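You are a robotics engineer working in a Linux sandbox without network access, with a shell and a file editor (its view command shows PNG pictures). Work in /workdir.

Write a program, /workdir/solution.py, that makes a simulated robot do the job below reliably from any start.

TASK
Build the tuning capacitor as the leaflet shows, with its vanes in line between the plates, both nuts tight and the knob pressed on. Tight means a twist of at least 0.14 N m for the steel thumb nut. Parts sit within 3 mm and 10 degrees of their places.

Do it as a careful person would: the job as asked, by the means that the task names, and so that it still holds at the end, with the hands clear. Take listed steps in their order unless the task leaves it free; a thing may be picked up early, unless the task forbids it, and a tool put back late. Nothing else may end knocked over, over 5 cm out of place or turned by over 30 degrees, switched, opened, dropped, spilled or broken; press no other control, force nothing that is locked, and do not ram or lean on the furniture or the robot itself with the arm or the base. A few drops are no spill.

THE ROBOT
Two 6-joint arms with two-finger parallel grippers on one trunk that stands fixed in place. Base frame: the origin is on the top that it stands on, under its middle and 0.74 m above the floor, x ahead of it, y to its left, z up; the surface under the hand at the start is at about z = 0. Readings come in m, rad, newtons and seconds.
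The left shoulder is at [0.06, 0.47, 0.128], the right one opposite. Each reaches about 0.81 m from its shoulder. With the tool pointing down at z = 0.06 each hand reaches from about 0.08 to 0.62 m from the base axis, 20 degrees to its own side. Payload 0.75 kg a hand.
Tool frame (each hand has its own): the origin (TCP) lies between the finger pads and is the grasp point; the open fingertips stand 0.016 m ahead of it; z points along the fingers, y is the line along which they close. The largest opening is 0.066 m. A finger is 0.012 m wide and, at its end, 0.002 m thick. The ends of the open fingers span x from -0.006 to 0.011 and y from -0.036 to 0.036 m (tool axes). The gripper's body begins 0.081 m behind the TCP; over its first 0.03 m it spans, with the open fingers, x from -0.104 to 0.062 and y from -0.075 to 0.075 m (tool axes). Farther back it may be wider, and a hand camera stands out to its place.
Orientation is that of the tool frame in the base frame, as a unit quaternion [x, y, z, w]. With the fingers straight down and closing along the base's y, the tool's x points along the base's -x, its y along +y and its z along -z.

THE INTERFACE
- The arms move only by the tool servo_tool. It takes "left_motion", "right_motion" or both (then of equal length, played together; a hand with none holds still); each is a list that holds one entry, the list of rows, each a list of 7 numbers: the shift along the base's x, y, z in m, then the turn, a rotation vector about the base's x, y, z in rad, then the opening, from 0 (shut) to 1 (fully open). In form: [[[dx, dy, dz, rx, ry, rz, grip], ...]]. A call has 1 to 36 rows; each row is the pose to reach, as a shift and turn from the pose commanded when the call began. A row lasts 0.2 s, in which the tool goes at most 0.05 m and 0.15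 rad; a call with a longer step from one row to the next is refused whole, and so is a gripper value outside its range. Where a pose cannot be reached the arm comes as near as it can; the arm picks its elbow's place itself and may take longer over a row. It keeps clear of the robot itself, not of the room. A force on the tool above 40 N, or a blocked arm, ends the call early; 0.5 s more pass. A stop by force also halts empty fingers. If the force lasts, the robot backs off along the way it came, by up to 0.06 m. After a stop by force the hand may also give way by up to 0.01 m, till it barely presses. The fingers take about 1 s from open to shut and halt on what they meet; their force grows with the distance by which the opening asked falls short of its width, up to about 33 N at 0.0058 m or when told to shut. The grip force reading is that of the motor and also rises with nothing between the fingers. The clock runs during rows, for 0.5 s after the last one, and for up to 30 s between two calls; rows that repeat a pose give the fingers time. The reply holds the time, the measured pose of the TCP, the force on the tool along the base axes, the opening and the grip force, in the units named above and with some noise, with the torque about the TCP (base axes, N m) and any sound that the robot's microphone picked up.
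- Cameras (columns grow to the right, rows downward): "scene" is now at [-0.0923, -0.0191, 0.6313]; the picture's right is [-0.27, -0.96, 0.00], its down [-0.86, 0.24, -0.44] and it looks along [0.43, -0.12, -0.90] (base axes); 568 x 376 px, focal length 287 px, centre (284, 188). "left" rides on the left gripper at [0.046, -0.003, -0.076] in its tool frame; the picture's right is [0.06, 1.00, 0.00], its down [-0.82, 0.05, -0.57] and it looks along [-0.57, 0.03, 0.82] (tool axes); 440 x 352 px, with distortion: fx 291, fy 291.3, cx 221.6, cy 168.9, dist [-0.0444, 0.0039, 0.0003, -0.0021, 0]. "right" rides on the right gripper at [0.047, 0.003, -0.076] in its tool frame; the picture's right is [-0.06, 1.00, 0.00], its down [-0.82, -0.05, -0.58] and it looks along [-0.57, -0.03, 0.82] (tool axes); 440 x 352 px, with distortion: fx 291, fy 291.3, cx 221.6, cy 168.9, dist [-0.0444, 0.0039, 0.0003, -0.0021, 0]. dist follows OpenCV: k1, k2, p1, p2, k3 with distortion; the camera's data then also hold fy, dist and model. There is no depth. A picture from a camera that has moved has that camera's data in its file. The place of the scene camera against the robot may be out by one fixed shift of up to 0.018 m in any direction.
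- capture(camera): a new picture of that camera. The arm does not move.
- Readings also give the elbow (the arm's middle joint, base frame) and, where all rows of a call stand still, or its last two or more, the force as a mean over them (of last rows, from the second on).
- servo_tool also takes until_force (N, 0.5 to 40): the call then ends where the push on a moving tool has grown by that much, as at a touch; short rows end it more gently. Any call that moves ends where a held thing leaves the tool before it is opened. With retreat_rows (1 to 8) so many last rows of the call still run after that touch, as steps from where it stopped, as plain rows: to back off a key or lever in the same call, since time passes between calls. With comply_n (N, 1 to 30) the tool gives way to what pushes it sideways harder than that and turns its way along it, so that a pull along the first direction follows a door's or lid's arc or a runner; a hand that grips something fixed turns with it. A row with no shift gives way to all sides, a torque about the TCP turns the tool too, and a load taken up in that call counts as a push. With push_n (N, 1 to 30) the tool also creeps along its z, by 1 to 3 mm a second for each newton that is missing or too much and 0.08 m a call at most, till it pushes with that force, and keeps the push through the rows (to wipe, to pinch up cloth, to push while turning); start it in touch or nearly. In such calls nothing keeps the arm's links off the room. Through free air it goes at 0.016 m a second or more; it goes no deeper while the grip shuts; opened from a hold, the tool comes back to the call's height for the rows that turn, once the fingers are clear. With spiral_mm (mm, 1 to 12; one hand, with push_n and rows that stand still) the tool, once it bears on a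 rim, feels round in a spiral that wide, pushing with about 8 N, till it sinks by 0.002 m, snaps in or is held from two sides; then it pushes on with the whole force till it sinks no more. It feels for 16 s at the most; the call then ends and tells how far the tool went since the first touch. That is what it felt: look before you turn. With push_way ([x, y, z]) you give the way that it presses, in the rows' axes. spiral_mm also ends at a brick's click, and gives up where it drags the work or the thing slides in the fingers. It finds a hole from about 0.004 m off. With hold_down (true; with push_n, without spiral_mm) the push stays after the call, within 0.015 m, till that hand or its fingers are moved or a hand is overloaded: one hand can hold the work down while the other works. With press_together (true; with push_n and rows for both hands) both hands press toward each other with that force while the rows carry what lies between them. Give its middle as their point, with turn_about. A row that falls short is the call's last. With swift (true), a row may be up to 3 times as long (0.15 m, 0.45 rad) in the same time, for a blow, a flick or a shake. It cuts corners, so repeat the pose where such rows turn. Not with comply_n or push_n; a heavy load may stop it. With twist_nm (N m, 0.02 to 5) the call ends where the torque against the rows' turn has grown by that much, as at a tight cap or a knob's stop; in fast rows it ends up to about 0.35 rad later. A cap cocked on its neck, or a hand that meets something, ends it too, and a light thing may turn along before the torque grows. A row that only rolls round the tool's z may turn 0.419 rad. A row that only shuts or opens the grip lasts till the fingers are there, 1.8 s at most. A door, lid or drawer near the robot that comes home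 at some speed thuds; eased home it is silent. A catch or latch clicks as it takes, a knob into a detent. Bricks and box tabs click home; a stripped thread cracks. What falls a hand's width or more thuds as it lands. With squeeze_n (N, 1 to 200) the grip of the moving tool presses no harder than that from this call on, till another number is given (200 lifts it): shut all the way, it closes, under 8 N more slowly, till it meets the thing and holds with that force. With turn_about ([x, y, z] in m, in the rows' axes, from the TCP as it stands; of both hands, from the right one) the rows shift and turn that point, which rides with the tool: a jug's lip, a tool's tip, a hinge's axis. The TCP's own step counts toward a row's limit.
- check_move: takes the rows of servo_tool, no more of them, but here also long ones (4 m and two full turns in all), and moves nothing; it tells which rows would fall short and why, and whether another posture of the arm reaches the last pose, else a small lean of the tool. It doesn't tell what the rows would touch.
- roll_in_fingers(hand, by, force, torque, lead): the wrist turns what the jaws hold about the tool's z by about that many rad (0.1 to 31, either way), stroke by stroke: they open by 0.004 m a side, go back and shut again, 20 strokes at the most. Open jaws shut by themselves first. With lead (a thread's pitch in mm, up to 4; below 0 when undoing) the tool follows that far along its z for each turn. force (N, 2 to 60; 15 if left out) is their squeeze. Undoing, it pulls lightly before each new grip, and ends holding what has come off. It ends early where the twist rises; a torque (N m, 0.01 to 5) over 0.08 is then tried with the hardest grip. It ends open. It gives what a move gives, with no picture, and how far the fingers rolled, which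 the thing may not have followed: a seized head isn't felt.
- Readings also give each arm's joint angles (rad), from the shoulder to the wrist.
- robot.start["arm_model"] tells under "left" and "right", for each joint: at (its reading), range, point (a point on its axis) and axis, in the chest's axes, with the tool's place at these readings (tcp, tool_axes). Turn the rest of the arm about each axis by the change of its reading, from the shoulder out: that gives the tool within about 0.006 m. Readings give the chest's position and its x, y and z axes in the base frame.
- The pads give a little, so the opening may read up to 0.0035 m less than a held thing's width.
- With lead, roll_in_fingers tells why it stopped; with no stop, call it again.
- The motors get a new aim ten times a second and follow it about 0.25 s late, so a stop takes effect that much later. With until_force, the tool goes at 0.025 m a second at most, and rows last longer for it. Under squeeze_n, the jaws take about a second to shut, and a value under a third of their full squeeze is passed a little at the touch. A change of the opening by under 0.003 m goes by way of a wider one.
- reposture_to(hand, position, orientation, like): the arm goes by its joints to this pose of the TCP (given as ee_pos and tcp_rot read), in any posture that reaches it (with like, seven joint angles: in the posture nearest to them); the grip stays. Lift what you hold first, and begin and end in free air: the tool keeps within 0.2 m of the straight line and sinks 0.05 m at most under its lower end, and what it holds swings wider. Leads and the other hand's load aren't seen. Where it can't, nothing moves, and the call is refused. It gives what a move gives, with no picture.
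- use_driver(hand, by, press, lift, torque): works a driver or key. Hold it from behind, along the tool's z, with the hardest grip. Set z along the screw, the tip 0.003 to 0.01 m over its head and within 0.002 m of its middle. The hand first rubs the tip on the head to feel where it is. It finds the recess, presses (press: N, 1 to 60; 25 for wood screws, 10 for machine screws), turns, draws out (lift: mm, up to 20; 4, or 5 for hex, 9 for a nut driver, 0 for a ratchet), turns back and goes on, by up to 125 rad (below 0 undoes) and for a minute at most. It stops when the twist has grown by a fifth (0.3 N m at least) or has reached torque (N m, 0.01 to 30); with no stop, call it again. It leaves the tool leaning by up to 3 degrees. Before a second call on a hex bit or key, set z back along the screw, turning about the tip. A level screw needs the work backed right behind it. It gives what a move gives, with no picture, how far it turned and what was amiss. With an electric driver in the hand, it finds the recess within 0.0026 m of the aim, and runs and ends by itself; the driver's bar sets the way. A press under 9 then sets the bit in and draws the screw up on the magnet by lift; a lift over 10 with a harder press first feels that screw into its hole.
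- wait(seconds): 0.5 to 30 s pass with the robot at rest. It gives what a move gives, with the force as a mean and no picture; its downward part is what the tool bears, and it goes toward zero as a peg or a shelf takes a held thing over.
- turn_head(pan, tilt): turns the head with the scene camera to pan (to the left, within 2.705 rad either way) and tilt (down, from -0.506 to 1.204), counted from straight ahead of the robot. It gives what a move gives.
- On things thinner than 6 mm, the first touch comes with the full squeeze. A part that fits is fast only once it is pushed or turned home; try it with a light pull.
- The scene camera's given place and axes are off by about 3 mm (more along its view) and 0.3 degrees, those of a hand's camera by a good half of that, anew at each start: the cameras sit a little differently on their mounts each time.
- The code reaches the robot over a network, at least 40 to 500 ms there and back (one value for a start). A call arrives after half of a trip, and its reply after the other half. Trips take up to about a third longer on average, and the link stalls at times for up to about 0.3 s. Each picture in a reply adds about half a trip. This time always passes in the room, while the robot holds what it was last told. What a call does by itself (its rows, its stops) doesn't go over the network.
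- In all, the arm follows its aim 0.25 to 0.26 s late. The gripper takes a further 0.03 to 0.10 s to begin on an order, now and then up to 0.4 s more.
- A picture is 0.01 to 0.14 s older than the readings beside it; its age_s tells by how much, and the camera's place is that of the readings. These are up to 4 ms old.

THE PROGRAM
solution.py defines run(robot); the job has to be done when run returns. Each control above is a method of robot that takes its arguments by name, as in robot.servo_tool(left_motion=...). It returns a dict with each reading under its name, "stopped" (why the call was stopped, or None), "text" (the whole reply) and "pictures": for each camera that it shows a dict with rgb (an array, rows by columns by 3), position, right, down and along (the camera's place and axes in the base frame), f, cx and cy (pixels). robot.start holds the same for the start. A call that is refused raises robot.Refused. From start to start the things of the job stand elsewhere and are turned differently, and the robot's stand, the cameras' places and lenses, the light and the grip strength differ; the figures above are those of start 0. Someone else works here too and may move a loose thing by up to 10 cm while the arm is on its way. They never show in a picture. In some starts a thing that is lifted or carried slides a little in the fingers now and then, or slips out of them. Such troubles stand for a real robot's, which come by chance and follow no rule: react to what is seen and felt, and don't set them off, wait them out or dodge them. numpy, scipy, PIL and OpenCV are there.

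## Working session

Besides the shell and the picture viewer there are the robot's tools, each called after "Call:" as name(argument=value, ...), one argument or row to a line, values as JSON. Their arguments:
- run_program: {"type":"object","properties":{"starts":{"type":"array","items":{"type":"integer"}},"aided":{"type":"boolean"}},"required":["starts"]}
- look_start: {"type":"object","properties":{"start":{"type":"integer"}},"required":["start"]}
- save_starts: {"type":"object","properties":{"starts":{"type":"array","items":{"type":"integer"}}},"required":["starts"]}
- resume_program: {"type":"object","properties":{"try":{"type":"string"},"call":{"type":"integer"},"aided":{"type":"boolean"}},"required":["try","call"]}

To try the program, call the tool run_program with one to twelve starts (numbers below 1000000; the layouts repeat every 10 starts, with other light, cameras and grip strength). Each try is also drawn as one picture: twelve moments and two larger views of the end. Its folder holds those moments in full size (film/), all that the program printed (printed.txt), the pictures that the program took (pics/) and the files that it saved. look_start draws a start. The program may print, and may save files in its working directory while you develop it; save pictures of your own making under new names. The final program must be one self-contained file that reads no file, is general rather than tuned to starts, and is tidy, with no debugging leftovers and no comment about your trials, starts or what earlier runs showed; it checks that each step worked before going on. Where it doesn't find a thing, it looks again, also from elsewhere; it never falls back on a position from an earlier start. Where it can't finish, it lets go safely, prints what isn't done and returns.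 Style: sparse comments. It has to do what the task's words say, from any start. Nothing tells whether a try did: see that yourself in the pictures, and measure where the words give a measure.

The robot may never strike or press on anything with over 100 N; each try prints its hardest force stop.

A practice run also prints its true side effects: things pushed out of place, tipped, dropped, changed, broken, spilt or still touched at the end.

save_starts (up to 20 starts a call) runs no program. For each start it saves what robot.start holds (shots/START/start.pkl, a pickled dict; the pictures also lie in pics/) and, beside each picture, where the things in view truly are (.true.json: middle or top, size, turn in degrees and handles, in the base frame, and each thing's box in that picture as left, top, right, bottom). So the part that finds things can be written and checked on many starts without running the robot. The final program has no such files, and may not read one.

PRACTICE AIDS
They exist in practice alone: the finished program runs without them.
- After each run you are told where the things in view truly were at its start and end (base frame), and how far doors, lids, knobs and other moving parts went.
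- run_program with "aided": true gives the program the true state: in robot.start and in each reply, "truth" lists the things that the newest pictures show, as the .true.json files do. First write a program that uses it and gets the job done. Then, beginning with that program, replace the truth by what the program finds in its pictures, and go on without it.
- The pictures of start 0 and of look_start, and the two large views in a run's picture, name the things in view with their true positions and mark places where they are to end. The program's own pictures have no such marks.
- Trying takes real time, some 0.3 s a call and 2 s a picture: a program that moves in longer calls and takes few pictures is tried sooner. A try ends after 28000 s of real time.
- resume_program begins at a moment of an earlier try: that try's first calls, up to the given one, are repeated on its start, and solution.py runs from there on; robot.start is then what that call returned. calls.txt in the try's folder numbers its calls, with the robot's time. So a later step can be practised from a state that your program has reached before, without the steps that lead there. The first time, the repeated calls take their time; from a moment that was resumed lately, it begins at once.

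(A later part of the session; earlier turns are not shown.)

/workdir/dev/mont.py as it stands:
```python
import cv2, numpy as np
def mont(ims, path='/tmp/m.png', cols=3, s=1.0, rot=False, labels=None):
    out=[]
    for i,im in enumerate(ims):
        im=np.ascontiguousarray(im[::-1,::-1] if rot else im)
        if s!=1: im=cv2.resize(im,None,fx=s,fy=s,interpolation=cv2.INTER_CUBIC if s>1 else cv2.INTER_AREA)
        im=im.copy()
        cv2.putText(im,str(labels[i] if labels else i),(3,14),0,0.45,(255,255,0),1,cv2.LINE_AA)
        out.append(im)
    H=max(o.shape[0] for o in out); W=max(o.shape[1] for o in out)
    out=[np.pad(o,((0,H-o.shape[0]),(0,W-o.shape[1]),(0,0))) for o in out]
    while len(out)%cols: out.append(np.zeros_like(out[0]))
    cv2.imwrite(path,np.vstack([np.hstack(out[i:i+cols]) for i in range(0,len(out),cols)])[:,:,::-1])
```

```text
------------------------------------------------------------------------------------------------------------------------------------------------------------------------------------------------------------------------------------------------------------------------------------------------------------------------------------------------------------------------------------------------------------------------------------------------------------------------------------------------------------------------------------------------------------------------------------------------------------------------------------------------------------------------------------------------------------------------------------------------------------------------------------------------------------------------------------------------------------------------------------------------------------------------------------------------------------------------------------------------------------------------------------------------------------------------------------------------------------------------------------------------------------------------------------------------------------------------------------------------------------------------------------------------------------------------------------------------------------------------------------------------------------------------------------------------------------------------------------------------------------------------------------------------------------

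start 25: the program ran to its end; ended at 281 s after 142 calls; force stops 0; side effects: none; picture: runs/020_start25/film.png
truly, at the start (base frame, m): square shaft middle [0.329, -0.192, 0.068], turned -90.0 degrees; fixed plate middle [0.099, 0.144, 0.02], turned -90.0 degrees; fixed plate middle [0.179, 0.144, 0.02], turned -90.0 degrees; brass sleeve middle [0.388, -0.327, 0.007], turned 171.0 degrees; fixed plate middle [0.259, 0.144, 0.02], turned -90.0 degrees; brass sleeve middle [0.294, -0.218, 0.016], turned 42.0 degrees; fixed plate middle [0.339, 0.144, 0.02], turned -90.0 degrees; brass sleeve middle [0.302, -0.154, 0.016], turned -25.0 degrees; copper vane middle [0.109, -0.302, 0.017], turned -90.0 degrees; copper vane middle [0.197, -0.302, 0.017], turned -90.0 degrees; copper vane middle [0.285, -0.302, 0.017], turned -90.0 degrees; white end plate middle [0.322, -0.064, 0.022], turned -90.0 degrees; steel thumb nut middle [0.095, 0.006, 0.016], turned -90.0 degrees; steel thumb nut middle [0.095, -0.054, 0.016], turned -90.0 degrees; tuning knob middle [0.103, -0.127, 0.021], turned 84.0 degrees; orange t-shirt middle [0.278, 0.398, 0.051], its own corners (two of the hem, then the upper outer ends) [[0.279, 0.484, 0.001], [0.25, 0.446, 0.002], [0.187, 0.32, 0.001], [0.207, 0.464, 0.001]], the middle of its top edge [0.241, 0.344, 0.077], 11% lying open
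truly, at the end (base frame, m): square shaft middle [0.174, -0.064, 0.074], turned 0.0 degrees; fixed plate middle [0.099, 0.144, 0.02], turned -90.0 degrees; brass sleeve middle [-0.003, -0.091, 0.007], turned -124.0 degrees; brass sleeve middle [-0.002, -0.295, 0.007], turned 46.0 degrees; fixed plate middle [0.179, 0.144, 0.02], turned -90.0 degrees; brass sleeve middle [0.388, -0.327, 0.007], turned 171.0 degrees; fixed plate middle [0.259, 0.144, 0.02], turned -90.0 degrees; brass sleeve middle [0.294, -0.218, 0.016], turned 42.0 degrees; fixed plate middle [0.339, 0.144, 0.02], turned -90.0 degrees; brass sleeve middle [0.295, -0.159, 0.016], turned -43.0 degrees; brass sleeve middle [0.137, -0.182, 0.016], turned 133.0 degrees; copper vane middle [0.109, -0.302, 0.017], turned -90.0 degrees; copper vane middle [0.197, -0.302, 0.017], turned -90.0 degrees; copper vane middle [0.285, -0.302, 0.017], turned -90.0 degrees; white end plate middle [0.323, -0.062, 0.022], turned -86.0 degrees; steel thumb nut middle [0.095, 0.006, 0.016], turned -90.0 degrees
PECT v39 0.85 n108 [ 0.04  0.05 -0.39 -1.09 16.83  6.93]
PLAN DONE
[142 281s] scene v40 
[142 281s] survey v40 plate(94,145,25,1.00) plate(173,145,25,1.00) plate(253,146,24,1.00) plate(333,146,22,1.00) plate(341,-56,22,0.85) end plate(337,-57,19,1.00) vane(95,-298,9,1.00) vane(183,-298,9,1.00) vane(271,-298,9,1.00) knob(107,-123,9,0.96) sleeve(394,-324,0,0.90) sleeve(302,-216,9,0.90) sleeve(300,-155,9,0.90) sleeve(142,-178,9,0.90) sleeve(46,-269,0,0.90) sleeve(44,-235,0,0.90) sleeve(2,-292,0,0.90) sleeve(2,-88,0,0.90) nut(99,-51,8,1.00) nut(99,9,8,1.00)
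[142 281s] truth shaft(174,-64,74|0,0) plate(99,144,20|-90,0) sleeve(-3,-91,7|-124,0) sleeve(-2,-295,7|46,0) plate(179,144,20|-90,0) sleeve(388,-327,7|171,0) plate(259,144,20|-90,0) sleeve(294,-218,16|42,0) plate(339,144,20|-90,0) sleeve(295,-159,16|-43,0) sleeve(137,-182,16|133,0) vane(109,-302,17|-90,0) vane(197,-302,17|-90,0) vane(285,-302,17|-90,0) plate(323,-62,22|-86,0) nut(95,6,16|-90,0)
real 661.7577006816864 cpu 128.959774452
------------------------------------------------------------------------------------------------------------------------------------------------------------------------------------------------------------------------------------------------------------------------------------------------------------------------------------------------------------------------------------------------------------------------------------------------------------------------------------------------------------------------------------------------------------------------------------------------------------------------------------------------------------------------------------------------------------------------------------------------------------------------------------------------------------------------------------------------------------------------------------------------------------------------------------------------------------------------------------------------------------------------------------------------------------------------------------------------------------------------------------------------------------------------------------------------------------------------------------------------------------------------------------------------------------------------------------------------------------------------------------------------------------------------------------------------------------------------------------------------------------------------------------------------------------

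start 26: the program ran to its end; ended at 428 s after 134 calls; force stops 0; side effects: none; picture: runs/020_start26/film.png
truly, at the start (base frame, m): square shaft middle [0.329, -0.192, 0.068], turned -90.0 degrees; fixed plate middle [0.099, 0.144, 0.02], turned -90.0 degrees; brass sleeve middle [0.362, -0.167, 0.016], turned -97.0 degrees; brass sleeve middle [0.155, -0.195, 0.016], turned 67.0 degrees; fixed plate middle [0.179, 0.144, 0.02], turned -90.0 degrees; brass sleeve middle [0.4, -0.239, 0.007], turned -94.0 degrees; brass sleeve middle [0.277, -0.216, 0.016], turned 79.0 degrees; fixed plate middle [0.259, 0.144, 0.02], turned -90.0 degrees; brass sleeve middle [0.376, -0.321, 0.016], turned 87.0 degrees; brass sleeve middle [0.339, -0.315, 0.016], turned -54.0 degrees; fixed plate middle [0.339, 0.144, 0.02], turned -90.0 degrees; brass sleeve middle [0.094, 0.044, 0.016], turned -151.0 degrees; brass sleeve middle [0.047, -0.142, 0.007], turned 101.0 degrees; copper vane middle [0.109, -0.302, 0.017], turned -90.0 degrees; copper vane middle [0.197, -0.302, 0.017], turned -90.0 degrees; copper vane middle [0.285, -0.302, 0.017], turned -90.0 degrees
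truly, at the end (base frame, m): square shaft middle [0.292, -0.245, 0.032], turned -24.0 degrees; fixed plate middle [0.1, 0.144, 0.02], turned -90.0 degrees; brass sleeve middle [0.362, -0.167, 0.016], turned -97.0 degrees; brass sleeve middle [0.155, -0.195, 0.016], turned 67.0 degrees; fixed plate middle [0.18, 0.144, 0.02], turned -90.0 degrees; brass sleeve middle [0.4, -0.239, 0.007], turned -94.0 degrees; brass sleeve middle [0.277, -0.216, 0.016], turned 79.0 degrees; fixed plate middle [0.26, 0.144, 0.02], turned -90.0 degrees; brass sleeve middle [0.376, -0.321, 0.016], turned 87.0 degrees; brass sleeve middle [0.339, -0.315, 0.016], turned -54.0 degrees; fixed plate middle [0.34, 0.144, 0.02], turned -90.0 degrees; brass sleeve middle [0.094, 0.044, 0.016], turned -151.0 degrees; brass sleeve middle [0.047, -0.142, 0.007], turned 101.0 degrees; copper vane middle [0.109, -0.302, 0.017], turned -90.0 degrees; copper vane middle [0.197, -0.302, 0.017], turned -90.0 degrees; copper vane middle [0.285, -0.302, 0.017], turned -90.0 degrees
^^^^^^^^^^^^^^^^^^^^^^^^^^^^^^^^^
<run_path>.Stuck: dev: too many seeks
[134 397s] scene v41 
[134 397s] survey v41 plate(96,143,23,1.00) plate(254,142,23,1.00) plate(175,143,23,1.00) plate(337,143,19,1.00) end plate(335,-63,19,1.00) vane(95,-301,8,1.00) vane(183,-301,9,1.00) knob(100,-118,8,0.99) sleeve(404,-237,0,0.90) sleeve(380,-321,9,0.90) sleeve(366,-167,9,0.90) sleeve(343,-314,9,0.90) sleeve(281,-215,9,0.90) sleeve(159,-194,9,0.90) sleeve(98,44,9,0.90) sleeve(51,-141,0,0.90) nut(99,-53,8,1.00) nut(99,6,8,1.00) vane(270,-301,9,1.00)
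[134 397s] truth shaft(292,-245,32|-24,93) plate(100,144,20|-90,0) sleeve(362,-167,16|-97,0) sleeve(155,-195,16|67,0) plate(180,144,20|-90,0) sleeve(400,-239,7|-94,90) sleeve(277,-216,16|79,0) plate(260,144,20|-90,0) sleeve(376,-321,16|87,0) sleeve(339,-315,16|-54,0) plate(340,144,20|-90,0) sleeve(94,44,16|-151,0) sleeve(47,-142,7|101,0) vane(109,-302,17|-90,0) vane(197,-302,17|-90,0) vane(285,-302,17|-90,0)
real 1089.8995320796967 cpu 317.871501464
------------------------------------------------------------------------------------------------------------------------------------------------------------------------------------------------------------------------------------------------------------------------------------------------------------------------------------------------------------------------------------------------------------------------------------------------------------------------------------------------------------------------------------------------------------------------------------------------------------------------------------------------------------------------------------------------------------------------------------------------------------------------------------------------------------------------------------------------------------------------------------------------------------------------------------------------------------------------------------------------------------------------------------------------------------------------------------------------------------------------------------------------------------------------------------------------------------------------------------------------------------------------------------------------------------------------------------------------------------------------------------------------------------------------------------------------------------------------------------------------------------------------------------------------------------

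start 27: the program ran to its end; ended at 213 s after 101 calls; force stops 0; side effects: none; picture: runs/020_start27/film.png
truly, at the start (base frame, m): square shaft middle [0.329, -0.192, 0.068], turned -90.0 degrees; fixed plate middle [0.099, 0.144, 0.02], turned -90.0 degrees; brass sleeve middle [0.314, 0.026, 0.016], turned 162.0 degrees; fixed plate middle [0.179, 0.144, 0.02], turned -90.0 degrees; brass sleeve middle [0.396, -0.036, 0.006], turned -79.0 degrees; brass sleeve middle [0.237, -0.196, 0.016], turned 99.0 degrees; fixed plate middle [0.259, 0.144, 0.02], turned -90.0 degrees; brass sleeve middle [0.274, -0.173, 0.016], turned -30.0 degrees; brass sleeve middle [0.231, -0.443, 0.007], turned 78.0 degrees; fixed plate middle [0.339, 0.144, 0.02], turned -90.0 degrees; brass sleeve middle [0.336, -0.281, 0.016], turned -21.0 degrees; copper vane middle [0.109, -0.302, 0.017], turned -90.0 degrees; copper vane middle [0.197, -0.302, 0.017], turned -90.0 degrees; copper vane middle [0.285, -0.302, 0.017], turned -90.0 degrees; white end plate middle [0.322, -0.064, 0.022], turned -90.0 degrees; steel thumb nut middle [0.105, 0.013, 0.016], turned 157.0 degrees
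truly, at the end (base frame, m): square shaft middle [0.174, -0.064, 0.074], turned 91.0 degrees; fixed plate middle [0.099, 0.144, 0.02], turned -90.0 degrees; brass sleeve middle [0.314, 0.026, 0.016], turned 162.0 degrees; brass sleeve middle [0.125, -0.233, 0.016], turned -96.0 degrees; fixed plate middle [0.179, 0.144, 0.02], turned -90.0 degrees; brass sleeve middle [0.396, -0.036, 0.006], turned -79.0 degrees; brass sleeve middle [0.237, -0.196, 0.016], turned 99.0 degrees; fixed plate middle [0.259, 0.144, 0.02], turned -90.0 degrees; brass sleeve middle [0.274, -0.173, 0.016], turned -30.0 degrees; brass sleeve middle [0.231, -0.443, 0.007], turned 78.0 degrees; fixed plate middle [0.339, 0.144, 0.02], turned -90.0 degrees; brass sleeve middle [0.336, -0.281, 0.016], turned -21.0 degrees; brass sleeve middle [0.042, -0.101, 0.007], turned -45.0 degrees; copper vane middle [0.109, -0.302, 0.017], turned -90.0 degrees; copper vane middle [0.197, -0.302, 0.017], turned -90.0 degrees; copper vane middle [0.285, -0.302, 0.017], turned -90.0 degrees
208s]   INSPECT v30 0.89 n108 [ 0.03 -0.17 -0.02 -4.71 -1.54  0.15]
PLAN DONE
[101 213s] scene v31 
[101 213s] survey v31 plate(95,143,23,1.00) plate(174,142,25,1.00) plate(254,142,24,1.00) plate(336,142,19,1.00) end plate(334,-65,19,1.00) vane(92,-301,8,1.00) vane(179,-302,9,0.99) vane(268,-303,9,0.96) knob(97,-118,9,0.96) sleeve(400,-37,0,0.90) sleeve(338,-283,9,0.90) sleeve(318,24,9,0.90) sleeve(276,-173,9,0.90) sleeve(232,-446,0,0.90) sleeve(239,-196,9,0.90) sleeve(126,-232,9,0.90) sleeve(45,-99,0,0.90) nut(98,-53,8,1.00) nut(108,13,8,1.00)
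[101 213s] truth shaft(174,-64,74|91,0) plate(99,144,20|-90,0) sleeve(314,26,16|162,0) sleeve(125,-233,16|-96,0) plate(179,144,20|-90,0) sleeve(396,-36,6|-79,90) sleeve(237,-196,16|99,0) plate(259,144,20|-90,0) sleeve(274,-173,16|-30,0) sleeve(231,-443,7|78,0) plate(339,144,20|-90,0) sleeve(336,-281,16|-21,0) sleeve(42,-101,7|-45,0) vane(109,-302,17|-90,0) vane(197,-302,17|-90,0) vane(285,-302,17|-90,0)
real 597.9160645008087 cpu 111.103234539
------------------------------------------------------------------------------------------------------------------------------------------------------------------------------------------------------------------------------------------------------------------------------------------------------------------------------------------------------------------------------------------------------------------------------------------------------------------------------------------------------------------------------------------------------------------------------------------------------------------------------------------------------------------------------------------------------------------------------------------------------------------------------------------------------------------------------------------------------------------------------------------------------------------------------------------------------------------------------------------------------------------------------------------------------------------------------------------------------------------------------------------------------------------------------------------------------------------------------------------------------------------------------------------------------------------------------------------------------------------------------------------------------------------------------------------------------------------------------------------------------------------------------------------------------------

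start 28: the program ran to its end; ended at 346 s after 117 calls; force stops 0; side effects: none; picture: runs/020_start28/film.png
truly, at the start (base frame, m): square shaft middle [0.329, -0.192, 0.068], turned -90.0 degrees; fixed plate middle [0.099, 0.144, 0.02], turned -90.0 degrees; brass sleeve middle [0.126, 0.055, 0.016], turned 69.0 degrees; brass sleeve middle [0.177, 0.046, 0.016], turned -122.0 degrees; fixed plate middle [0.179, 0.144, 0.02], turned -90.0 degrees; brass sleeve middle [-0.007, -0.076, 0.007], turned 8.0 degrees; fixed plate middle [0.259, 0.144, 0.02], turned -90.0 degrees; brass sleeve middle [0.307, 0.05, 0.016], turned -170.0 degrees; brass sleeve middle [0.319, -0.226, 0.016], turned -85.0 degrees; fixed plate middle [0.339, 0.144, 0.02], turned -90.0 degrees; brass sleeve middle [-0.008, -0.286, 0.007], turned -94.0 degrees; brass sleeve middle [0.133, -0.172, 0.016], turned 40.0 degrees; copper vane middle [0.11, -0.28, 0.017], turned -3.0 degrees; copper vane middle [0.197, -0.302, 0.017], turned -90.0 degrees; copper vane middle [0.285, -0.302, 0.017], turned -90.0 degrees; white end plate middle [0.322, -0.064, 0.022], turned -90.0 degrees
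truly, at the end (base frame, m): square shaft middle [0.36, -0.193, 0.068], turned -96.0 degrees; fixed plate middle [0.099, 0.144, 0.02], turned -90.0 degrees; brass sleeve middle [0.126, 0.055, 0.016], turned 69.0 degrees; brass sleeve middle [0.177, 0.046, 0.016], turned -122.0 degrees; fixed plate middle [0.179, 0.144, 0.02], turned -90.0 degrees; brass sleeve middle [0.275, 0.048, 0.016], turned -3.0 degrees; fixed plate middle [0.259, 0.144, 0.02], turned -90.0 degrees; brass sleeve middle [0.307, 0.05, 0.016], turned -170.0 degrees; brass sleeve middle [0.319, -0.226, 0.016], turned -85.0 degrees; fixed plate middle [0.339, 0.144, 0.02], turned -90.0 degrees; brass sleeve middle [-0.008, -0.286, 0.007], turned -94.0 degrees; brass sleeve middle [0.133, -0.172, 0.016], turned 40.0 degrees; copper vane middle [0.11, -0.28, 0.017], turned -3.0 degrees; copper vane middle [0.197, -0.302, 0.017], turned -90.0 degrees; copper vane middle [0.285, -0.302, 0.017], turned -90.0 degrees; white end plate middle [0.322, -0.064, 0.022], turned -90.0 degrees
eks')
              ^^^^^^^^^^^^^^^^^^^^^^^^^^^^^^^^^^
<run_path>.Stuck: dev: too many seeks
[117 316s] scene v36 
[117 316s] survey v36 plate(91,144,24,1.00) plate(170,145,23,1.00) plate(250,145,23,1.00) plate(329,145,23,1.00) end plate(331,-61,19,1.00) vane(110,-296,8,1.00) vane(179,-299,9,1.00) vane(266,-298,9,1.00) knob(96,-118,8,0.99) sleeve(319,-223,9,0.90) sleeve(307,52,9,0.90) sleeve(276,50,9,0.90) sleeve(177,47,9,0.90) sleeve(133,-170,9,0.90) sleeve(126,56,9,0.90) sleeve(-6,-285,0,0.90) sleeve(-6,-76,0,0.90) nut(95,-52,8,1.00) nut(95,7,8,1.00)
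[117 316s] truth shaft(360,-193,68|-96,0) plate(99,144,20|-90,0) sleeve(126,55,16|69,0) sleeve(177,46,16|-122,0) plate(179,144,20|-90,0) sleeve(275,48,16|-3,0) sleeve(-7,-76,7|8,0) plate(259,144,20|-90,0) sleeve(307,50,16|-170,0) sleeve(319,-226,16|-85,0) plate(339,144,20|-90,0) sleeve(-8,-286,7|-94,0) sleeve(133,-172,16|40,0) vane(110,-280,17|-3,0) vane(197,-302,17|-90,0) vane(285,-302,17|-90,0)
real 914.2544121742249 cpu 233.39553687
------------------------------------------------------------------------------------------------------------------------------------------------------------------------------------------------------------------------------------------------------------------------------------------------------------------------------------------------------------------------------------------------------------------------------------------------------------------------------------------------------------------------------------------------------------------------------------------------------------------------------------------------------------------------------------------------------------------------------------------------------------------------------------------------------------------------------------------------------------------------------------------------------------------------------------------------------------------------------------------------------------------------------------------------------------------------------------------------------------------------------------------------------------------------------------------------------------------------------------------------------------------------------------------------------------------------------------------------------------------------------------------------------------------------------------------------------------------------------------------------------------------------------------------------------------

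start 29: the program ran to its end; ended at 224 s after 102 calls; force stops 0; side effects: none; picture: runs/020_start29/film.png
truly, at the start (base frame, m): square shaft middle [0.329, -0.192, 0.068], turned -90.0 degrees; fixed plate middle [0.099, 0.144, 0.02], turned -90.0 degrees; brass sleeve middle [0.232, -0.201, 0.016], turned 24.0 degrees; brass sleeve middle [0.041, -0.137, 0.007], turned -159.0 degrees; fixed plate middle [0.179, 0.144, 0.02], turned -90.0 degrees; brass sleeve middle [0.371, -0.263, 0.016], turned 44.0 degrees; brass sleeve middle [0.303, -0.234, 0.016], turned -127.0 degrees; fixed plate middle [0.259, 0.144, 0.02], turned -90.0 degrees; brass sleeve middle [0.04, -0.242, 0.007], turned -166.0 degrees; fixed plate middle [0.339, 0.144, 0.02], turned -90.0 degrees; brass sleeve middle [0.044, -0.18, 0.007], turned 82.0 degrees; brass sleeve middle [0.367, -0.313, 0.016], turned -113.0 degrees; copper vane middle [0.109, -0.302, 0.017], turned -90.0 degrees; copper vane middle [0.197, -0.302, 0.017], turned -90.0 degrees; copper vane middle [0.285, -0.302, 0.017], turned -90.0 degrees; white end plate middle [0.322, -0.064, 0.022], turned -90.0 degrees
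truly, at the end (base frame, m): square shaft middle [0.174, -0.064, 0.074], turned 88.0 degrees; fixed plate middle [0.099, 0.144, 0.02], turned -90.0 degrees; brass sleeve middle [0.232, -0.201, 0.016], turned 24.0 degrees; brass sleeve middle [0.041, -0.137, 0.007], turned -159.0 degrees; fixed plate middle [0.179, 0.144, 0.02], turned -90.0 degrees; brass sleeve middle [0.371, -0.263, 0.016], turned 45.0 degrees; brass sleeve middle [0.303, -0.234, 0.016], turned -127.0 degrees; fixed plate middle [0.259, 0.144, 0.02], turned -90.0 degrees; brass sleeve middle [0.04, -0.242, 0.007], turned -166.0 degrees; brass sleeve middle [-0.028, -0.111, 0.007], turned -7.0 degrees; fixed plate middle [0.339, 0.144, 0.02], turned -90.0 degrees; brass sleeve middle [0.044, -0.18, 0.007], turned 82.0 degrees; brass sleeve middle [0.367, -0.313, 0.016], turned -113.0 degrees; copper vane middle [0.109, -0.302, 0.017], turned -90.0 degrees; copper vane middle [0.197, -0.302, 0.017], turned -90.0 degrees; copper vane middle [0.285, -0.302, 0.017], turned -90.0 degrees
 INSPECT v30 0.91 n108 [ -0.08   0.18  -0.08  17.77  -0.54 -43.07]
PLAN DONE
[102 223s] scene v31 
[102 223s] survey v31 plate(86,143,24,1.00) plate(165,143,24,1.00) plate(245,143,23,1.00) plate(327,144,19,1.00) end plate(325,-63,19,1.00) vane(85,-300,8,1.00) vane(172,-300,9,1.00) vane(260,-300,9,0.98) knob(90,-117,8,0.98) sleeve(360,-312,9,0.90) sleeve(365,-262,9,0.90) sleeve(297,-233,9,0.90) sleeve(226,-200,9,0.90) sleeve(34,-240,0,0.90) sleeve(38,-178,0,0.90) sleeve(35,-135,0,0.90) sleeve(-32,-110,0,0.90) nut(90,-52,8,1.00) nut(89,7,8,1.00)
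[102 223s] truth shaft(174,-64,74|88,0) plate(99,144,20|-90,0) sleeve(232,-201,16|24,0) sleeve(41,-137,7|-159,0) plate(179,144,20|-90,0) sleeve(371,-263,16|45,0) sleeve(303,-234,16|-127,0) plate(259,144,20|-90,0) sleeve(40,-242,7|-166,0) sleeve(-28,-111,7|-7,0) plate(339,144,20|-90,0) sleeve(44,-180,7|82,0) sleeve(367,-313,16|-113,0) vane(109,-302,17|-90,0) vane(197,-302,17|-90,0) vane(285,-302,17|-90,0)
real 592.8072061538696 cpu 106.222798113
------------------------------------------------------------------------------------------------------------------------------------------------------------------------------------------------------------------------------------------------------------------------------------------------------------------------------------------------------------------------------------------------------------------------------------------------------------------------------------------------------------------------------------------------------------------------------------------------------------------------------------------------------------------------------------------------------------------------------------------------------------------------------------------------------------------------------------------------------------------------------------------------------------------------------------------------------------------------------------------------------------------------------------------------------------------------------------------------------------------------------------------------------------------------------------------------------------------------------------------------------------------------------------------------------------------------------------------------------------------------------------------------------------------------------------------------------------------------------------------------------------------------------------------------------------
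```

```bash
cd /workdir; for n in 23 24 26 28; do echo "=== $n"; grep -v -E "^\[[0-9]+ [0-9]+s\] (survey|truth)|settle|jaws|cal v|-----" runs/020_start$n/printed.txt | sed -n '/INJECT/,/Traceback/p' | cut -c1-190 | head -40; grep -E "truth" runs/020_start$n/printed.txt | cut -c1-60; done
```

```text
=== 23
[49 109s] NOTE INJECT drop shaft [ 332.55 -195.09  151.28]
[50 110s] !! servo_tool None ['heard: thud']
the shaft slipped out of the fingers
[56 118s] scene v19 
[56 118s] NOTE seek shaft [ 333.23 -193.47]
[59 151s]   sighted v20
[61 156s] scene v21 
[61 156s] NOTE seek shaft [195.77 -64.29]
[64 190s]   sighted v22
[64 190s] NOTE seek shaft [141.84   1.18]
[68 200s]   sighted v23 lying shaft(78,-51,32,0.73)
[73 213s]   sighted v24
[76 218s]   sighted v25 lying shaft(77,-64,12,0.66)
[79 224s]   confirm v26 0.47 z -640.9 lying shaft(76,-64,8,0.58) tilt 0.1 
[79 224s]   approach v26 right [ 78.44 -51.63  32.38] ('lying shaft', np.float64(0.58), array([ 76.74, -64.91,   8.95]), -92)
[80 224s]   grasp right lying shaft(76,-64,8,0.58) yaw 89 lean 0
[83 235s]   refine v27 0.53 n137 [ 73.9  -67.36   5.88] by [  2.54  -2.76  -3.06   0.11 -21.74   1.41]
[85 237s]   refine v28 0.52 n137 [ 73.47 -67.5    5.73] by [ 0.15 -0.42 -0.16  0.12 -1.18  0.38]
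[90 244s] NOTE grasp failed
[94 251s] scene v29 
[94 251s] NOTE seek shaft [ 141.84 -130.82]
[97 285s]   sighted v30 lying shaft(76,-75,25,0.66)
[101 292s]   sighted v31 lying shaft(65,-61,22,0.74)
[104 297s]   confirm v32 0.47 z -643.6 lying shaft(69,-67,9,0.71) tilt 0.1 
[104 297s]   approach v32 right [ 76.83 -75.82  25.56] ('lying shaft', np.float64(0.71), array([ 69.84, -67.27,   9.07]), -90)
[105 297s]   grasp right lying shaft(69,-67,9,0.71) yaw 90 lean 0
[108 305s]   refine v33 0.52 n128 [ 72.74 -66.38   9.7 ] by [ -0.89   2.9    0.63  -0.14   4.89 -21.69]
[110 306s]   refine v34 0.46 n118 [ 72.58 -66.01   9.42] by [-0.36 -0.17 -0.28  0.03 -5.29 -0.93]
[119 319s] NOTE grasp failed
[123 326s] scene v35 
Traceback (most recent call last):
[29 69s] truth shaft(329,-192,68|-90,0) plate(99,144,20|-90,
[56 118s] truth shaft(234,-236,16|-9,93) plate(99,144,20|-90
[61 156s] truth shaft(234,-236,16|-9,93) plate(99,144,20|-90
[94 251s] truth shaft(234,-236,16|-9,93) plate(99,144,20|-90
[123 326s] truth shaft(234,-236,16|-9,93) plate(99,144,20|-9
[124 326s] truth shaft(234,-236,16|-9,93) plate(99,144,20|-9
=== 24
[52 115s] NOTE INJECT drop shaft [ 327.74 -176.19  152.28]
[53 116s] !! servo_tool None ['heard: thud']
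the shaft slipped out of the fingers
[59 125s] scene v19 
[59 125s] NOTE seek shaft [ 326.89 -174.  ]
[62 158s]   sighted v20
[64 163s] scene v21 
[64 163s] NOTE seek shaft [185.71 -62.78]
[67 197s]   sighted v22
[67 197s] NOTE seek shaft [137.21   2.44]
[71 207s]   sighted v23 lying shaft(65,-53,12,0.72)
[76 218s]   sighted v24 lying shaft(53,-53,31,0.74)
[79 225s]   confirm v25 0.58 z -565.2 lying shaft(61,-65,9,0.63) tilt 0.0 
[79 225s]   approach v25 right [ 65.8  -53.54  12.87] ('lying shaft', np.float64(0.63), array([ 61.77, -65.86,   9.02]), -89)
[80 225s]   grasp right lying shaft(61,-65,9,0.63) yaw 91 lean 0
[83 232s]   refine v26 0.44 n136 [ 62.94 -66.25   8.53] by [  0.41   1.16  -0.49  -0.06  -9.17 -12.3 ]
[85 234s]   refine v27 0.39 n136 [ 62.94 -66.25   8.53] by [ 0.  0.  0.  0.  0. -0.]
[85 234s] NOTE grasp failed
[89 242s] scene v28 
[89 242s] NOTE seek shaft [ 137.21 -129.56]
[92 275s]   sighted v29 lying shaft(67,-75,24,0.70)
[96 282s]   sighted v30 lying shaft(55,-61,26,0.72)
[99 288s]   confirm v31 0.58 z -561.3 lying shaft(59,-53,9,0.68) tilt 1.1 
[99 288s]   approach v31 right [ 67.8  -75.61  24.23] ('lying shaft', np.float64(0.68), array([ 59.58, -53.1 ,   9.82]), 88)
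[100 288s]   grasp right lying shaft(59,-53,9,0.68) yaw 87 lean -1
[103 296s]   refine v32 0.36 n147 [ 59.58 -53.1    9.82] by [0. 0. 0. 0. 0. 0.]
[103 296s] NOTE grasp failed
[107 304s] scene v33 
Traceback (most recent call last):
[29 69s] truth shaft(329,-192,68|-90,0) plate(99,144,20|-90,
[59 125s] truth shaft(387,-134,13|-26,99) plate(99,144,20|-9
[64 163s] truth shaft(387,-134,13|-26,99) plate(99,144,20|-9
[89 242s] truth shaft(387,-134,13|-26,99) plate(99,144,20|-9
[107 304s] truth shaft(387,-134,13|-26,99) plate(99,144,20|-
[108 304s] truth shaft(387,-134,13|-26,99) plate(99,144,20|-
=== 26
[52 110s] NOTE INJECT drop shaft [ 329.07 -191.05  150.77]
[53 111s] !! servo_tool None ['heard: thud']
the shaft slipped out of the fingers
[59 119s] scene v19 
[59 119s] NOTE seek shaft [ 330.26 -189.42]
[62 153s]   sighted v20 lying shaft(297,-248,9,0.82)
[66 161s]   sighted v21 lying shaft(296,-255,13,0.89)
[69 164s]   confirm v22 0.58 z -598.6 lying shaft(294,-254,16,0.81) tilt 10.8 
[69 164s]   approach v22 right [ 297.04 -248.22    9.21] ('lying shaft', np.float64(0.81), array([ 294.08, -254.26,   16.87]), -122)
[70 164s]   grasp right lying shaft(294,-254,16,0.81) yaw 58 lean 21
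[73 173s]   refine v23 0.37 n115 [ 294.08 -254.26   16.87] by [0. 0. 0. 0. 0. 0.]
[73 173s] NOTE grasp failed
[77 179s] scene v24 
[78 179s] scene v25 
[78 179s] NOTE seek shaft [ 305.81 -231.05]
[81 242s]   sighted v26 lying shaft(293,-250,16,0.87)
[85 250s]   sighted v27 lying shaft(296,-253,14,0.90)
[88 254s]   confirm v28 0.59 z -602.1 lying shaft(294,-252,16,0.83) tilt 9.0 
[88 254s]   approach v28 right [ 293.73 -250.96   16.6 ] ('lying shaft', np.float64(0.83), array([ 294.62, -252.26,   16.81]), -114)
[89 254s]   grasp right lying shaft(294,-252,16,0.83) yaw 66 lean 54
[93 268s]   refine v29 0.40 n117 [ 294.62 -252.26   16.81] by [0. 0. 0. 0. 0. 0.]
[93 268s] NOTE grasp failed
[97 277s] scene v30 
[97 277s] NOTE seek shaft [ 262.07 -262.8 ]
[100 309s]   sighted v31 lying shaft(297,-247,12,0.84)
[104 317s]   sighted v32 lying shaft(294,-253,16,0.88)
[107 321s]   confirm v33 0.57 z -612.2 lying shaft(294,-254,15,0.83) tilt 9.6 
[107 321s]   approach v33 right [ 297.47 -247.55   12.43] ('lying shaft', np.float64(0.83), array([ 294.24, -254.71,   15.95]), -121)
[108 321s]   grasp right lying shaft(294,-254,15,0.83) yaw 59 lean 22
[111 331s]   refine v34 0.39 n116 [ 294.24 -254.71   15.95] by [0. 0. 0. 0. 0. 0.]
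[111 331s] NOTE grasp failed
[115 337s] scene v35 
[115 337s] NOTE seek shaft [ 382.07 -262.8 ]
[118 370s]   sighted v36 lying shaft(295,-249,32,0.63)
[122 377s]   sighted v37 lying shaft(296,-254,13,0.89)
[125 381s]   confirm v38 0.57 z -607.7 lying shaft(294,-254,15,0.85) tilt 9.4 
[125 381s]   approach v38 right [ 295.64 -249.76   32.28] ('lying shaft', np.float64(0.85), array([ 294.31, -254.96,   15.81]), -121)
[126 381s]   grasp right lying shaft(294,-254,15,0.85) yaw 58 lean -10
[129 392s]   refine v39 0.39 n136 [ 294.31 -254.96   15.81] by [0. 0. 0. 0. 0. 0.]
[129 392s] NOTE grasp failed
[29 67s] truth shaft(329,-192,68|-90,0) plate(99,144,20|-90,
[59 119s] truth shaft(292,-245,32|-24,93) plate(100,144,20|-
[77 179s] truth shaft(292,-245,32|-24,93) plate(100,144,20|-
[78 179s] truth shaft(292,-245,32|-24,93) plate(100,144,20|-
[97 277s] truth shaft(292,-245,32|-24,93) plate(100,144,20|-
[115 337s] truth shaft(292,-245,32|-24,93) plate(100,144,20|
[133 397s] truth shaft(292,-245,32|-24,93) plate(100,144,20|
[134 397s] truth shaft(292,-245,32|-24,93) plate(100,144,20|
=== 28
[52 114s] NOTE INJECT drop shaft [ 361.57 -191.48  154.47]
[53 116s] !! servo_tool None ['heard: thud']
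the shaft slipped out of the fingers
[59 125s] scene v19 
[59 125s] NOTE seek shaft [ 362.09 -190.74]
[62 157s]   sighted v20
[64 162s] scene v21 
[64 162s] NOTE seek shaft [191.81 -62.51]
[67 196s]   sighted v22
[67 196s] NOTE seek shaft [ 137.79 -127.63]
[70 201s]   sighted v23 lying shaft(71,-78,16,0.66)
[74 208s]   sighted v24 lying shaft(61,-61,26,0.77)
[77 213s]   confirm v25 0.46 z -596.5 lying shaft(66,-69,8,0.72) tilt 0.1 
[77 213s]   approach v25 right [ 71.8  -78.71  16.37] ('lying shaft', np.float64(0.72), array([ 66.82, -69.15,   8.99]), -88)
[78 213s]   grasp right lying shaft(66,-69,8,0.72) yaw 92 lean 0
[81 222s]   refine v26 0.48 n126 [ 68.54 -68.21   9.43] by [ -0.89   1.76   0.44  -0.12  -8.61 -42.3 ]
[83 224s]   refine v27 0.41 n117 [ 68.54 -68.21   9.43] by [ 0.  0.  0. -0. -0.  0.]
[83 224s] NOTE grasp failed
[87 231s] scene v28 
[87 231s] NOTE seek shaft [137.79   4.37]
[90 265s]   sighted v29 lying shaft(72,-64,21,0.66)
[95 279s]   sighted v30
[98 284s]   sighted v31 lying shaft(73,-62,14,0.60)
[101 289s]   confirm v32 0.40 z -619.8 lying shaft(72,-64,9,0.55) tilt 0.1 
[101 289s]   approach v32 right [ 72.9  -64.12  21.41] ('lying shaft', np.float64(0.55), array([ 72.92, -64.03,   9.1 ]), -91)
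[102 289s]   grasp right lying shaft(72,-64,9,0.55) yaw 90 lean 0
[105 299s]   refine v33 0.42 n137 [ 70.25 -66.68   6.96] by [  2.69  -2.62  -2.14   0.12 -13.99  14.97]
[107 301s]   refine v34 0.44 n137 [ 70.29 -66.96   7.48] by [ 0.29  0.05  0.52  0.02 -7.26  1.29]
[112 308s] NOTE grasp failed
[116 316s] scene v35 
Traceback (most recent call last):
[29 70s] truth shaft(329,-192,68|-90,0) plate(99,144,20|-90,
[59 125s] truth shaft(360,-193,68|-96,0) plate(99,144,20|-90
[64 162s] truth shaft(360,-193,68|-96,0) plate(99,144,20|-90
[87 231s] truth shaft(360,-193,68|-96,0) plate(99,144,20|-90
[116 316s] truth shaft(360,-193,68|-96,0) plate(99,144,20|-9
[117 316s] truth shaft(360,-193,68|-96,0) plate(99,144,20|-9
```

```bash
cd /workdir; cat dev/show.py; python3 dev/show.py 020_start23 20,22,23,25 1.2 2; cp /tmp/m.png /tmp/m23.png; python3 dev/show.py 020_start26 20,21,22,23 1.2 2; cp /tmp/m.png /tmp/m26.png;  python3 dev/show.py 020_start28 19,20 1.4 2; cp /tmp/m.png /tmp/m28.png; python3 dev/show.py 020_start24 19,20 1.4 2; cp /tmp/m.png /tmp/m24.png
```

```text
exec(open('/workdir/dev/tools.py').read())
a=sys.argv; show(a[1],[int(x) for x in a[2].split(',')],float(a[3]) if len(a)>3 else 1.2,int(a[4]) if len(a)>4 else 3, len(a)<6)
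```

View /tmp/m23.png

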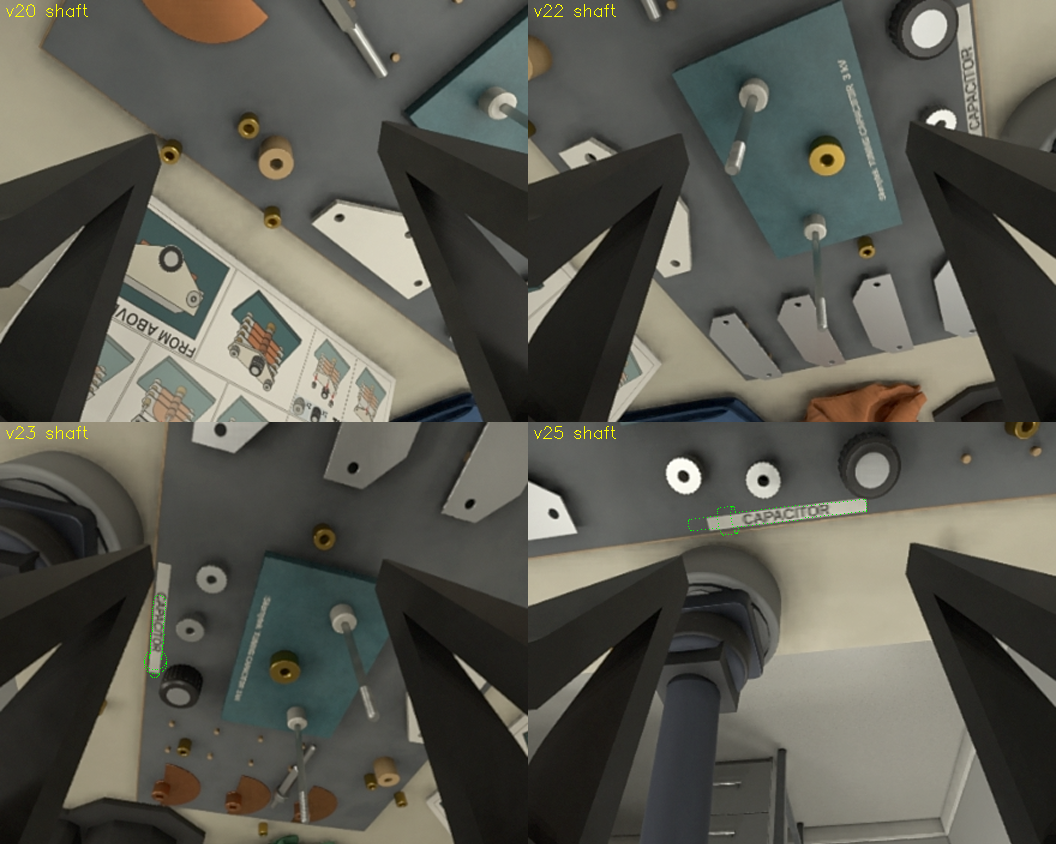

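View /tmp/m26.png

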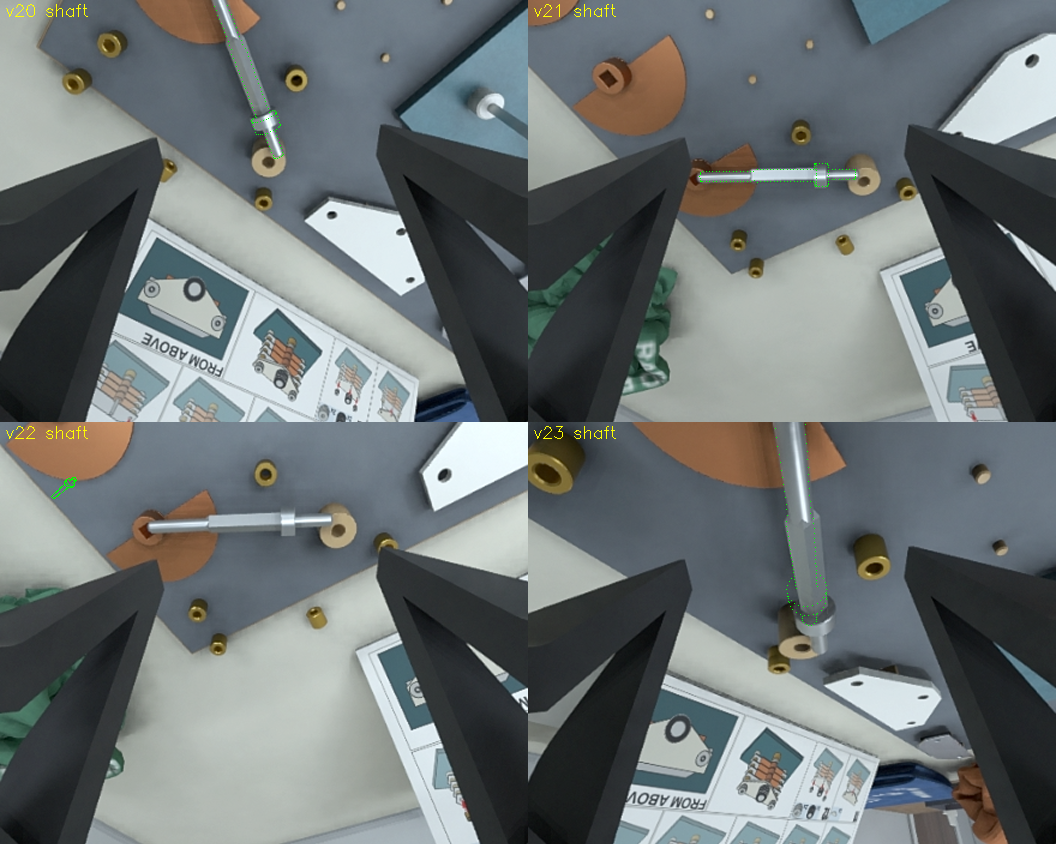

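```bash
cd /workdir; python3 -c "
import cv2,numpy as np
a=cv2.imread('/tmp/m24.png');b=cv2.imread('/tmp/m28.png');cv2.imwrite('/tmp/m.png',np.vstack([a,b]));print(a.shape)"; cat dev/shaft0.py | tail -25; cat dev/tools.py
```

```text
(526, 1590, 3)
exec(open('/workdir/dev/tools.py').read())
CASES={}
def shaft_case(n,run='017'):
    D=load(run+'_start%d'%n)
    t=[t for t in D['views'][19]['truth'] if 'shaft' in t['name']][0]
    vs=[]
    for d in D['views'][20:]:
        if d['tag']!='shaft': break
        if d['side']!='scene' and not d['held']:
            u=[x for x in d['truth'] or [] if 'shaft' in x['name']]
            if not u or np.allclose(u[0]['centre'],t['centre'],atol=.0021): vs.append(view_of(d))
    return D,t,vs
import sys,pickle,glob,os; sys.path.insert(0,'/workdir/dev')
exec(''.join(open(f).read() for f in sorted(glob.glob('/workdir/src/*.py'))))
from mont import mont
np.set_printoptions(precision=2,suppress=True,linewidth=190)
def draw(v,model,T,s=2,im=None,col=(255,0,255)):
    if im is None:
        im=(255*(v.rgb/255.)**0.75).astype(np.uint8)
        im=cv2.resize(im,None,fx=s,fy=s,interpolation=cv2.INTER_CUBIC)
    E=shown_edges(model,T); uv,n,ok=across(v,T,E)
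    for p in uv[ok]: cv2.circle(im,tuple(int(x) for x in np.rint((p+0.5)*s-0.5)),1 if s>2 else 0,col,-1)
    return im
def view_of(d):
    T=d['T']
    v=View(dict(rgb=cv2.imdecode(d['png'],1),f=d['f'][0],fy=d['f'][1],cx=d['c'][0]+.5,cy=d['c'][1]+.5,dist=d['dist'],right=T[:3,0],down=T[:3,1],along=T[:3,2],position=T[:3,3]))
    v.__dict__.update({k:d[k] for k in d if k not in('png','f','c','dist','T')})
    if 'hand' in d and d['hand'] is not None:
        for hull in Fingers(d['width']).hulls(): v.hide(act(d['hand'],hull),3)
    return v
def load(run):
    D=pickle.load(open(glob.glob('/workdir/runs/%s/log.pkl'%run)[0],'rb')); return D
def rect(v,T,a,b,s=5,grid=10):
    xs,ys=np.meshgrid(np.arange(-a,a,1/s),np.arange(b,-b,-1/s))
    uv=v.project(act(T,np.stack([xs,ys,0*xs],-1)*MM))
    im=(255*(v.sample(uv).clip(0,255)/255.)**.7).astype(np.uint8)
    for k in range(-int(a//grid),int(a//grid)+1):
        for j in range(-int(b//grid),int(b//grid)+1):
            cv2.circle(im,(int((k*grid+a)*s),int((b-j*grid)*s)),2 if k==0 or j==0 else 1,(0,255,0),-1)
    return im
def bundle(make,p0,views,Tws,sig=None,its=(5,3,2,1.5,1.5,1.5),loc=None,show=True):
    """views: list of lists (one per world pose)."""
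    names=list(p0); p=np.array([p0[k] for k in names],float); p00=p.copy()
    sig=np.array([(sig or {}).get(k,1.0) for k in names])
    loc=np.sqrt(np.diag(spread(.25,.25,.15,.15) if loc is None else loc))
    flat=[(g,v) for g,vs in enumerate(views) for v in vs]
    Tws=list(Tws); dl=np.zeros((len(flat),6)); n=len(p); G=len(Tws); N=n+6*G+6*len(flat)
    for reach in its:
        M=make(**dict(zip(names,p))); Ms=[make(**dict(zip(names,p+1e-3*e))) for e in np.eye(n)]
        H=np.zeros((N,N)); b=np.zeros(N); res=[]
        for k,(g,v) in enumerate(flat):
            T=inv(v.T)@Tws[g]@exp6(dl[k]); eye=inv(T)[:3,3]
            A=M.edges(eye); on=A[:,6]>0; uv,nr,ok=across(v,T,A); on&=ok
            if on.sum()<5: continue
            f,w=find_edges(v,uv[on],nr[on],reach); r=((f-uv[on])*nr[on]).sum(1)
            J=np.zeros((on.sum(),N))
            for i,m in enumerate(Ms):
                B=m.edges(eye)
                if len(B)==len(A): J[:,i]=((v.px(act(T,B[on,:3]))-uv[on])*nr[on]).sum(1)/1e-3
            for i,d in enumerate(np.eye(6)*1e-5):
                J[:,n+6*g+i]=J[:,n+6*G+6*k+i]=((v.px(act(T@exp6(d),A[on,:3]))-uv[on])*nr[on]).sum(1)/1e-5
            u=w/(1+(r/max(.35,reach/4))**2)/.4
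            H+=(J.T*u)@J; b+=J.T@(u*r); res.append((w*(abs(r)<.8)).mean())
        W=np.r_[sig**-2,np.tile(np.r_[[.02]*3,.003,.003,.1]**-2,G),np.tile(loc**-2,len(flat))]
        b-=W*np.r_[p-p00,np.zeros(6*G),dl.ravel()]; H+=np.diag(W)
        x=np.linalg.solve(H,b); p+=x[:n]; dl+=x[n+6*G:].reshape(-1,6)
        Tws=[T@exp6(x[n+6*g:n+6*g+6]) for g,T in enumerate(Tws)]
    sd=np.sqrt(np.diag(np.linalg.inv(H)))[:n]
    if show:
        print(' '.join('%s=%.2f(%.2f)'%t for t in zip(names,p,sd))); print('scores',np.array(res)); print('poses',[log6(T)*1e3 for T in Tws]); print('local rms',dl.std(0)*1e3)
    M=make(**dict(zip(names,p)))
    return M,[(v,inv(v.T)@Tws[g]@exp6(dl[k])) for k,(g,v) in enumerate(flat)]
def crop(v,M,T,s=4,half=60):
    im=draw(v,M,T,s); c=v.px(act(T,M.corners())).mean(0)
    im=np.pad(im,((half*s,half*s),(half*s,half*s),(0,0))); x,y=(c.clip(0,[v.w,v.h])*s).astype(int)
    return im[y:y+2*half*s,x:x+2*half*s]
def show(run,ids,s=1.5,cols=3,marks=True):
    D=load(run) if isinstance(run,str) else run; ims=[]
    for i in ids:
        d=D['views'][i]; im=(255*(cv2.imdecode(d['png'],1)/255.)**.8).astype(np.uint8)
        im=cv2.resize(im,None,fx=s,fy=s,interpolation=cv2.INTER_CUBIC)
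        for F in d['fits'] if marks else ():
            for p in F['uv']: cv2.circle(im,tuple(int(x) for x in np.rint((p+.5)*s-.5)),0 if s<2.5 else 1,(255,0,255) if F['label']=='held' else (0,255,0),-1)
        cv2.putText(im,'v%d %s'%(i,d['tag']),(5,16),0,.55,(255,255,0),1); ims.append(im)
    h=max(i.shape[0] for i in ims); w=max(i.shape[1] for i in ims)
    ims=[np.pad(i,((0,h-i.shape[0]),(0,w-i.shape[1]),(0,0))) for i in ims]; ims+=[ims[0]*0]*(-len(ims)%cols)
    cv2.imwrite('/tmp/m.png',np.vstack([np.hstack(ims[k:k+cols]) for k in range(0,len(ims),cols)])[...,::-1])
```

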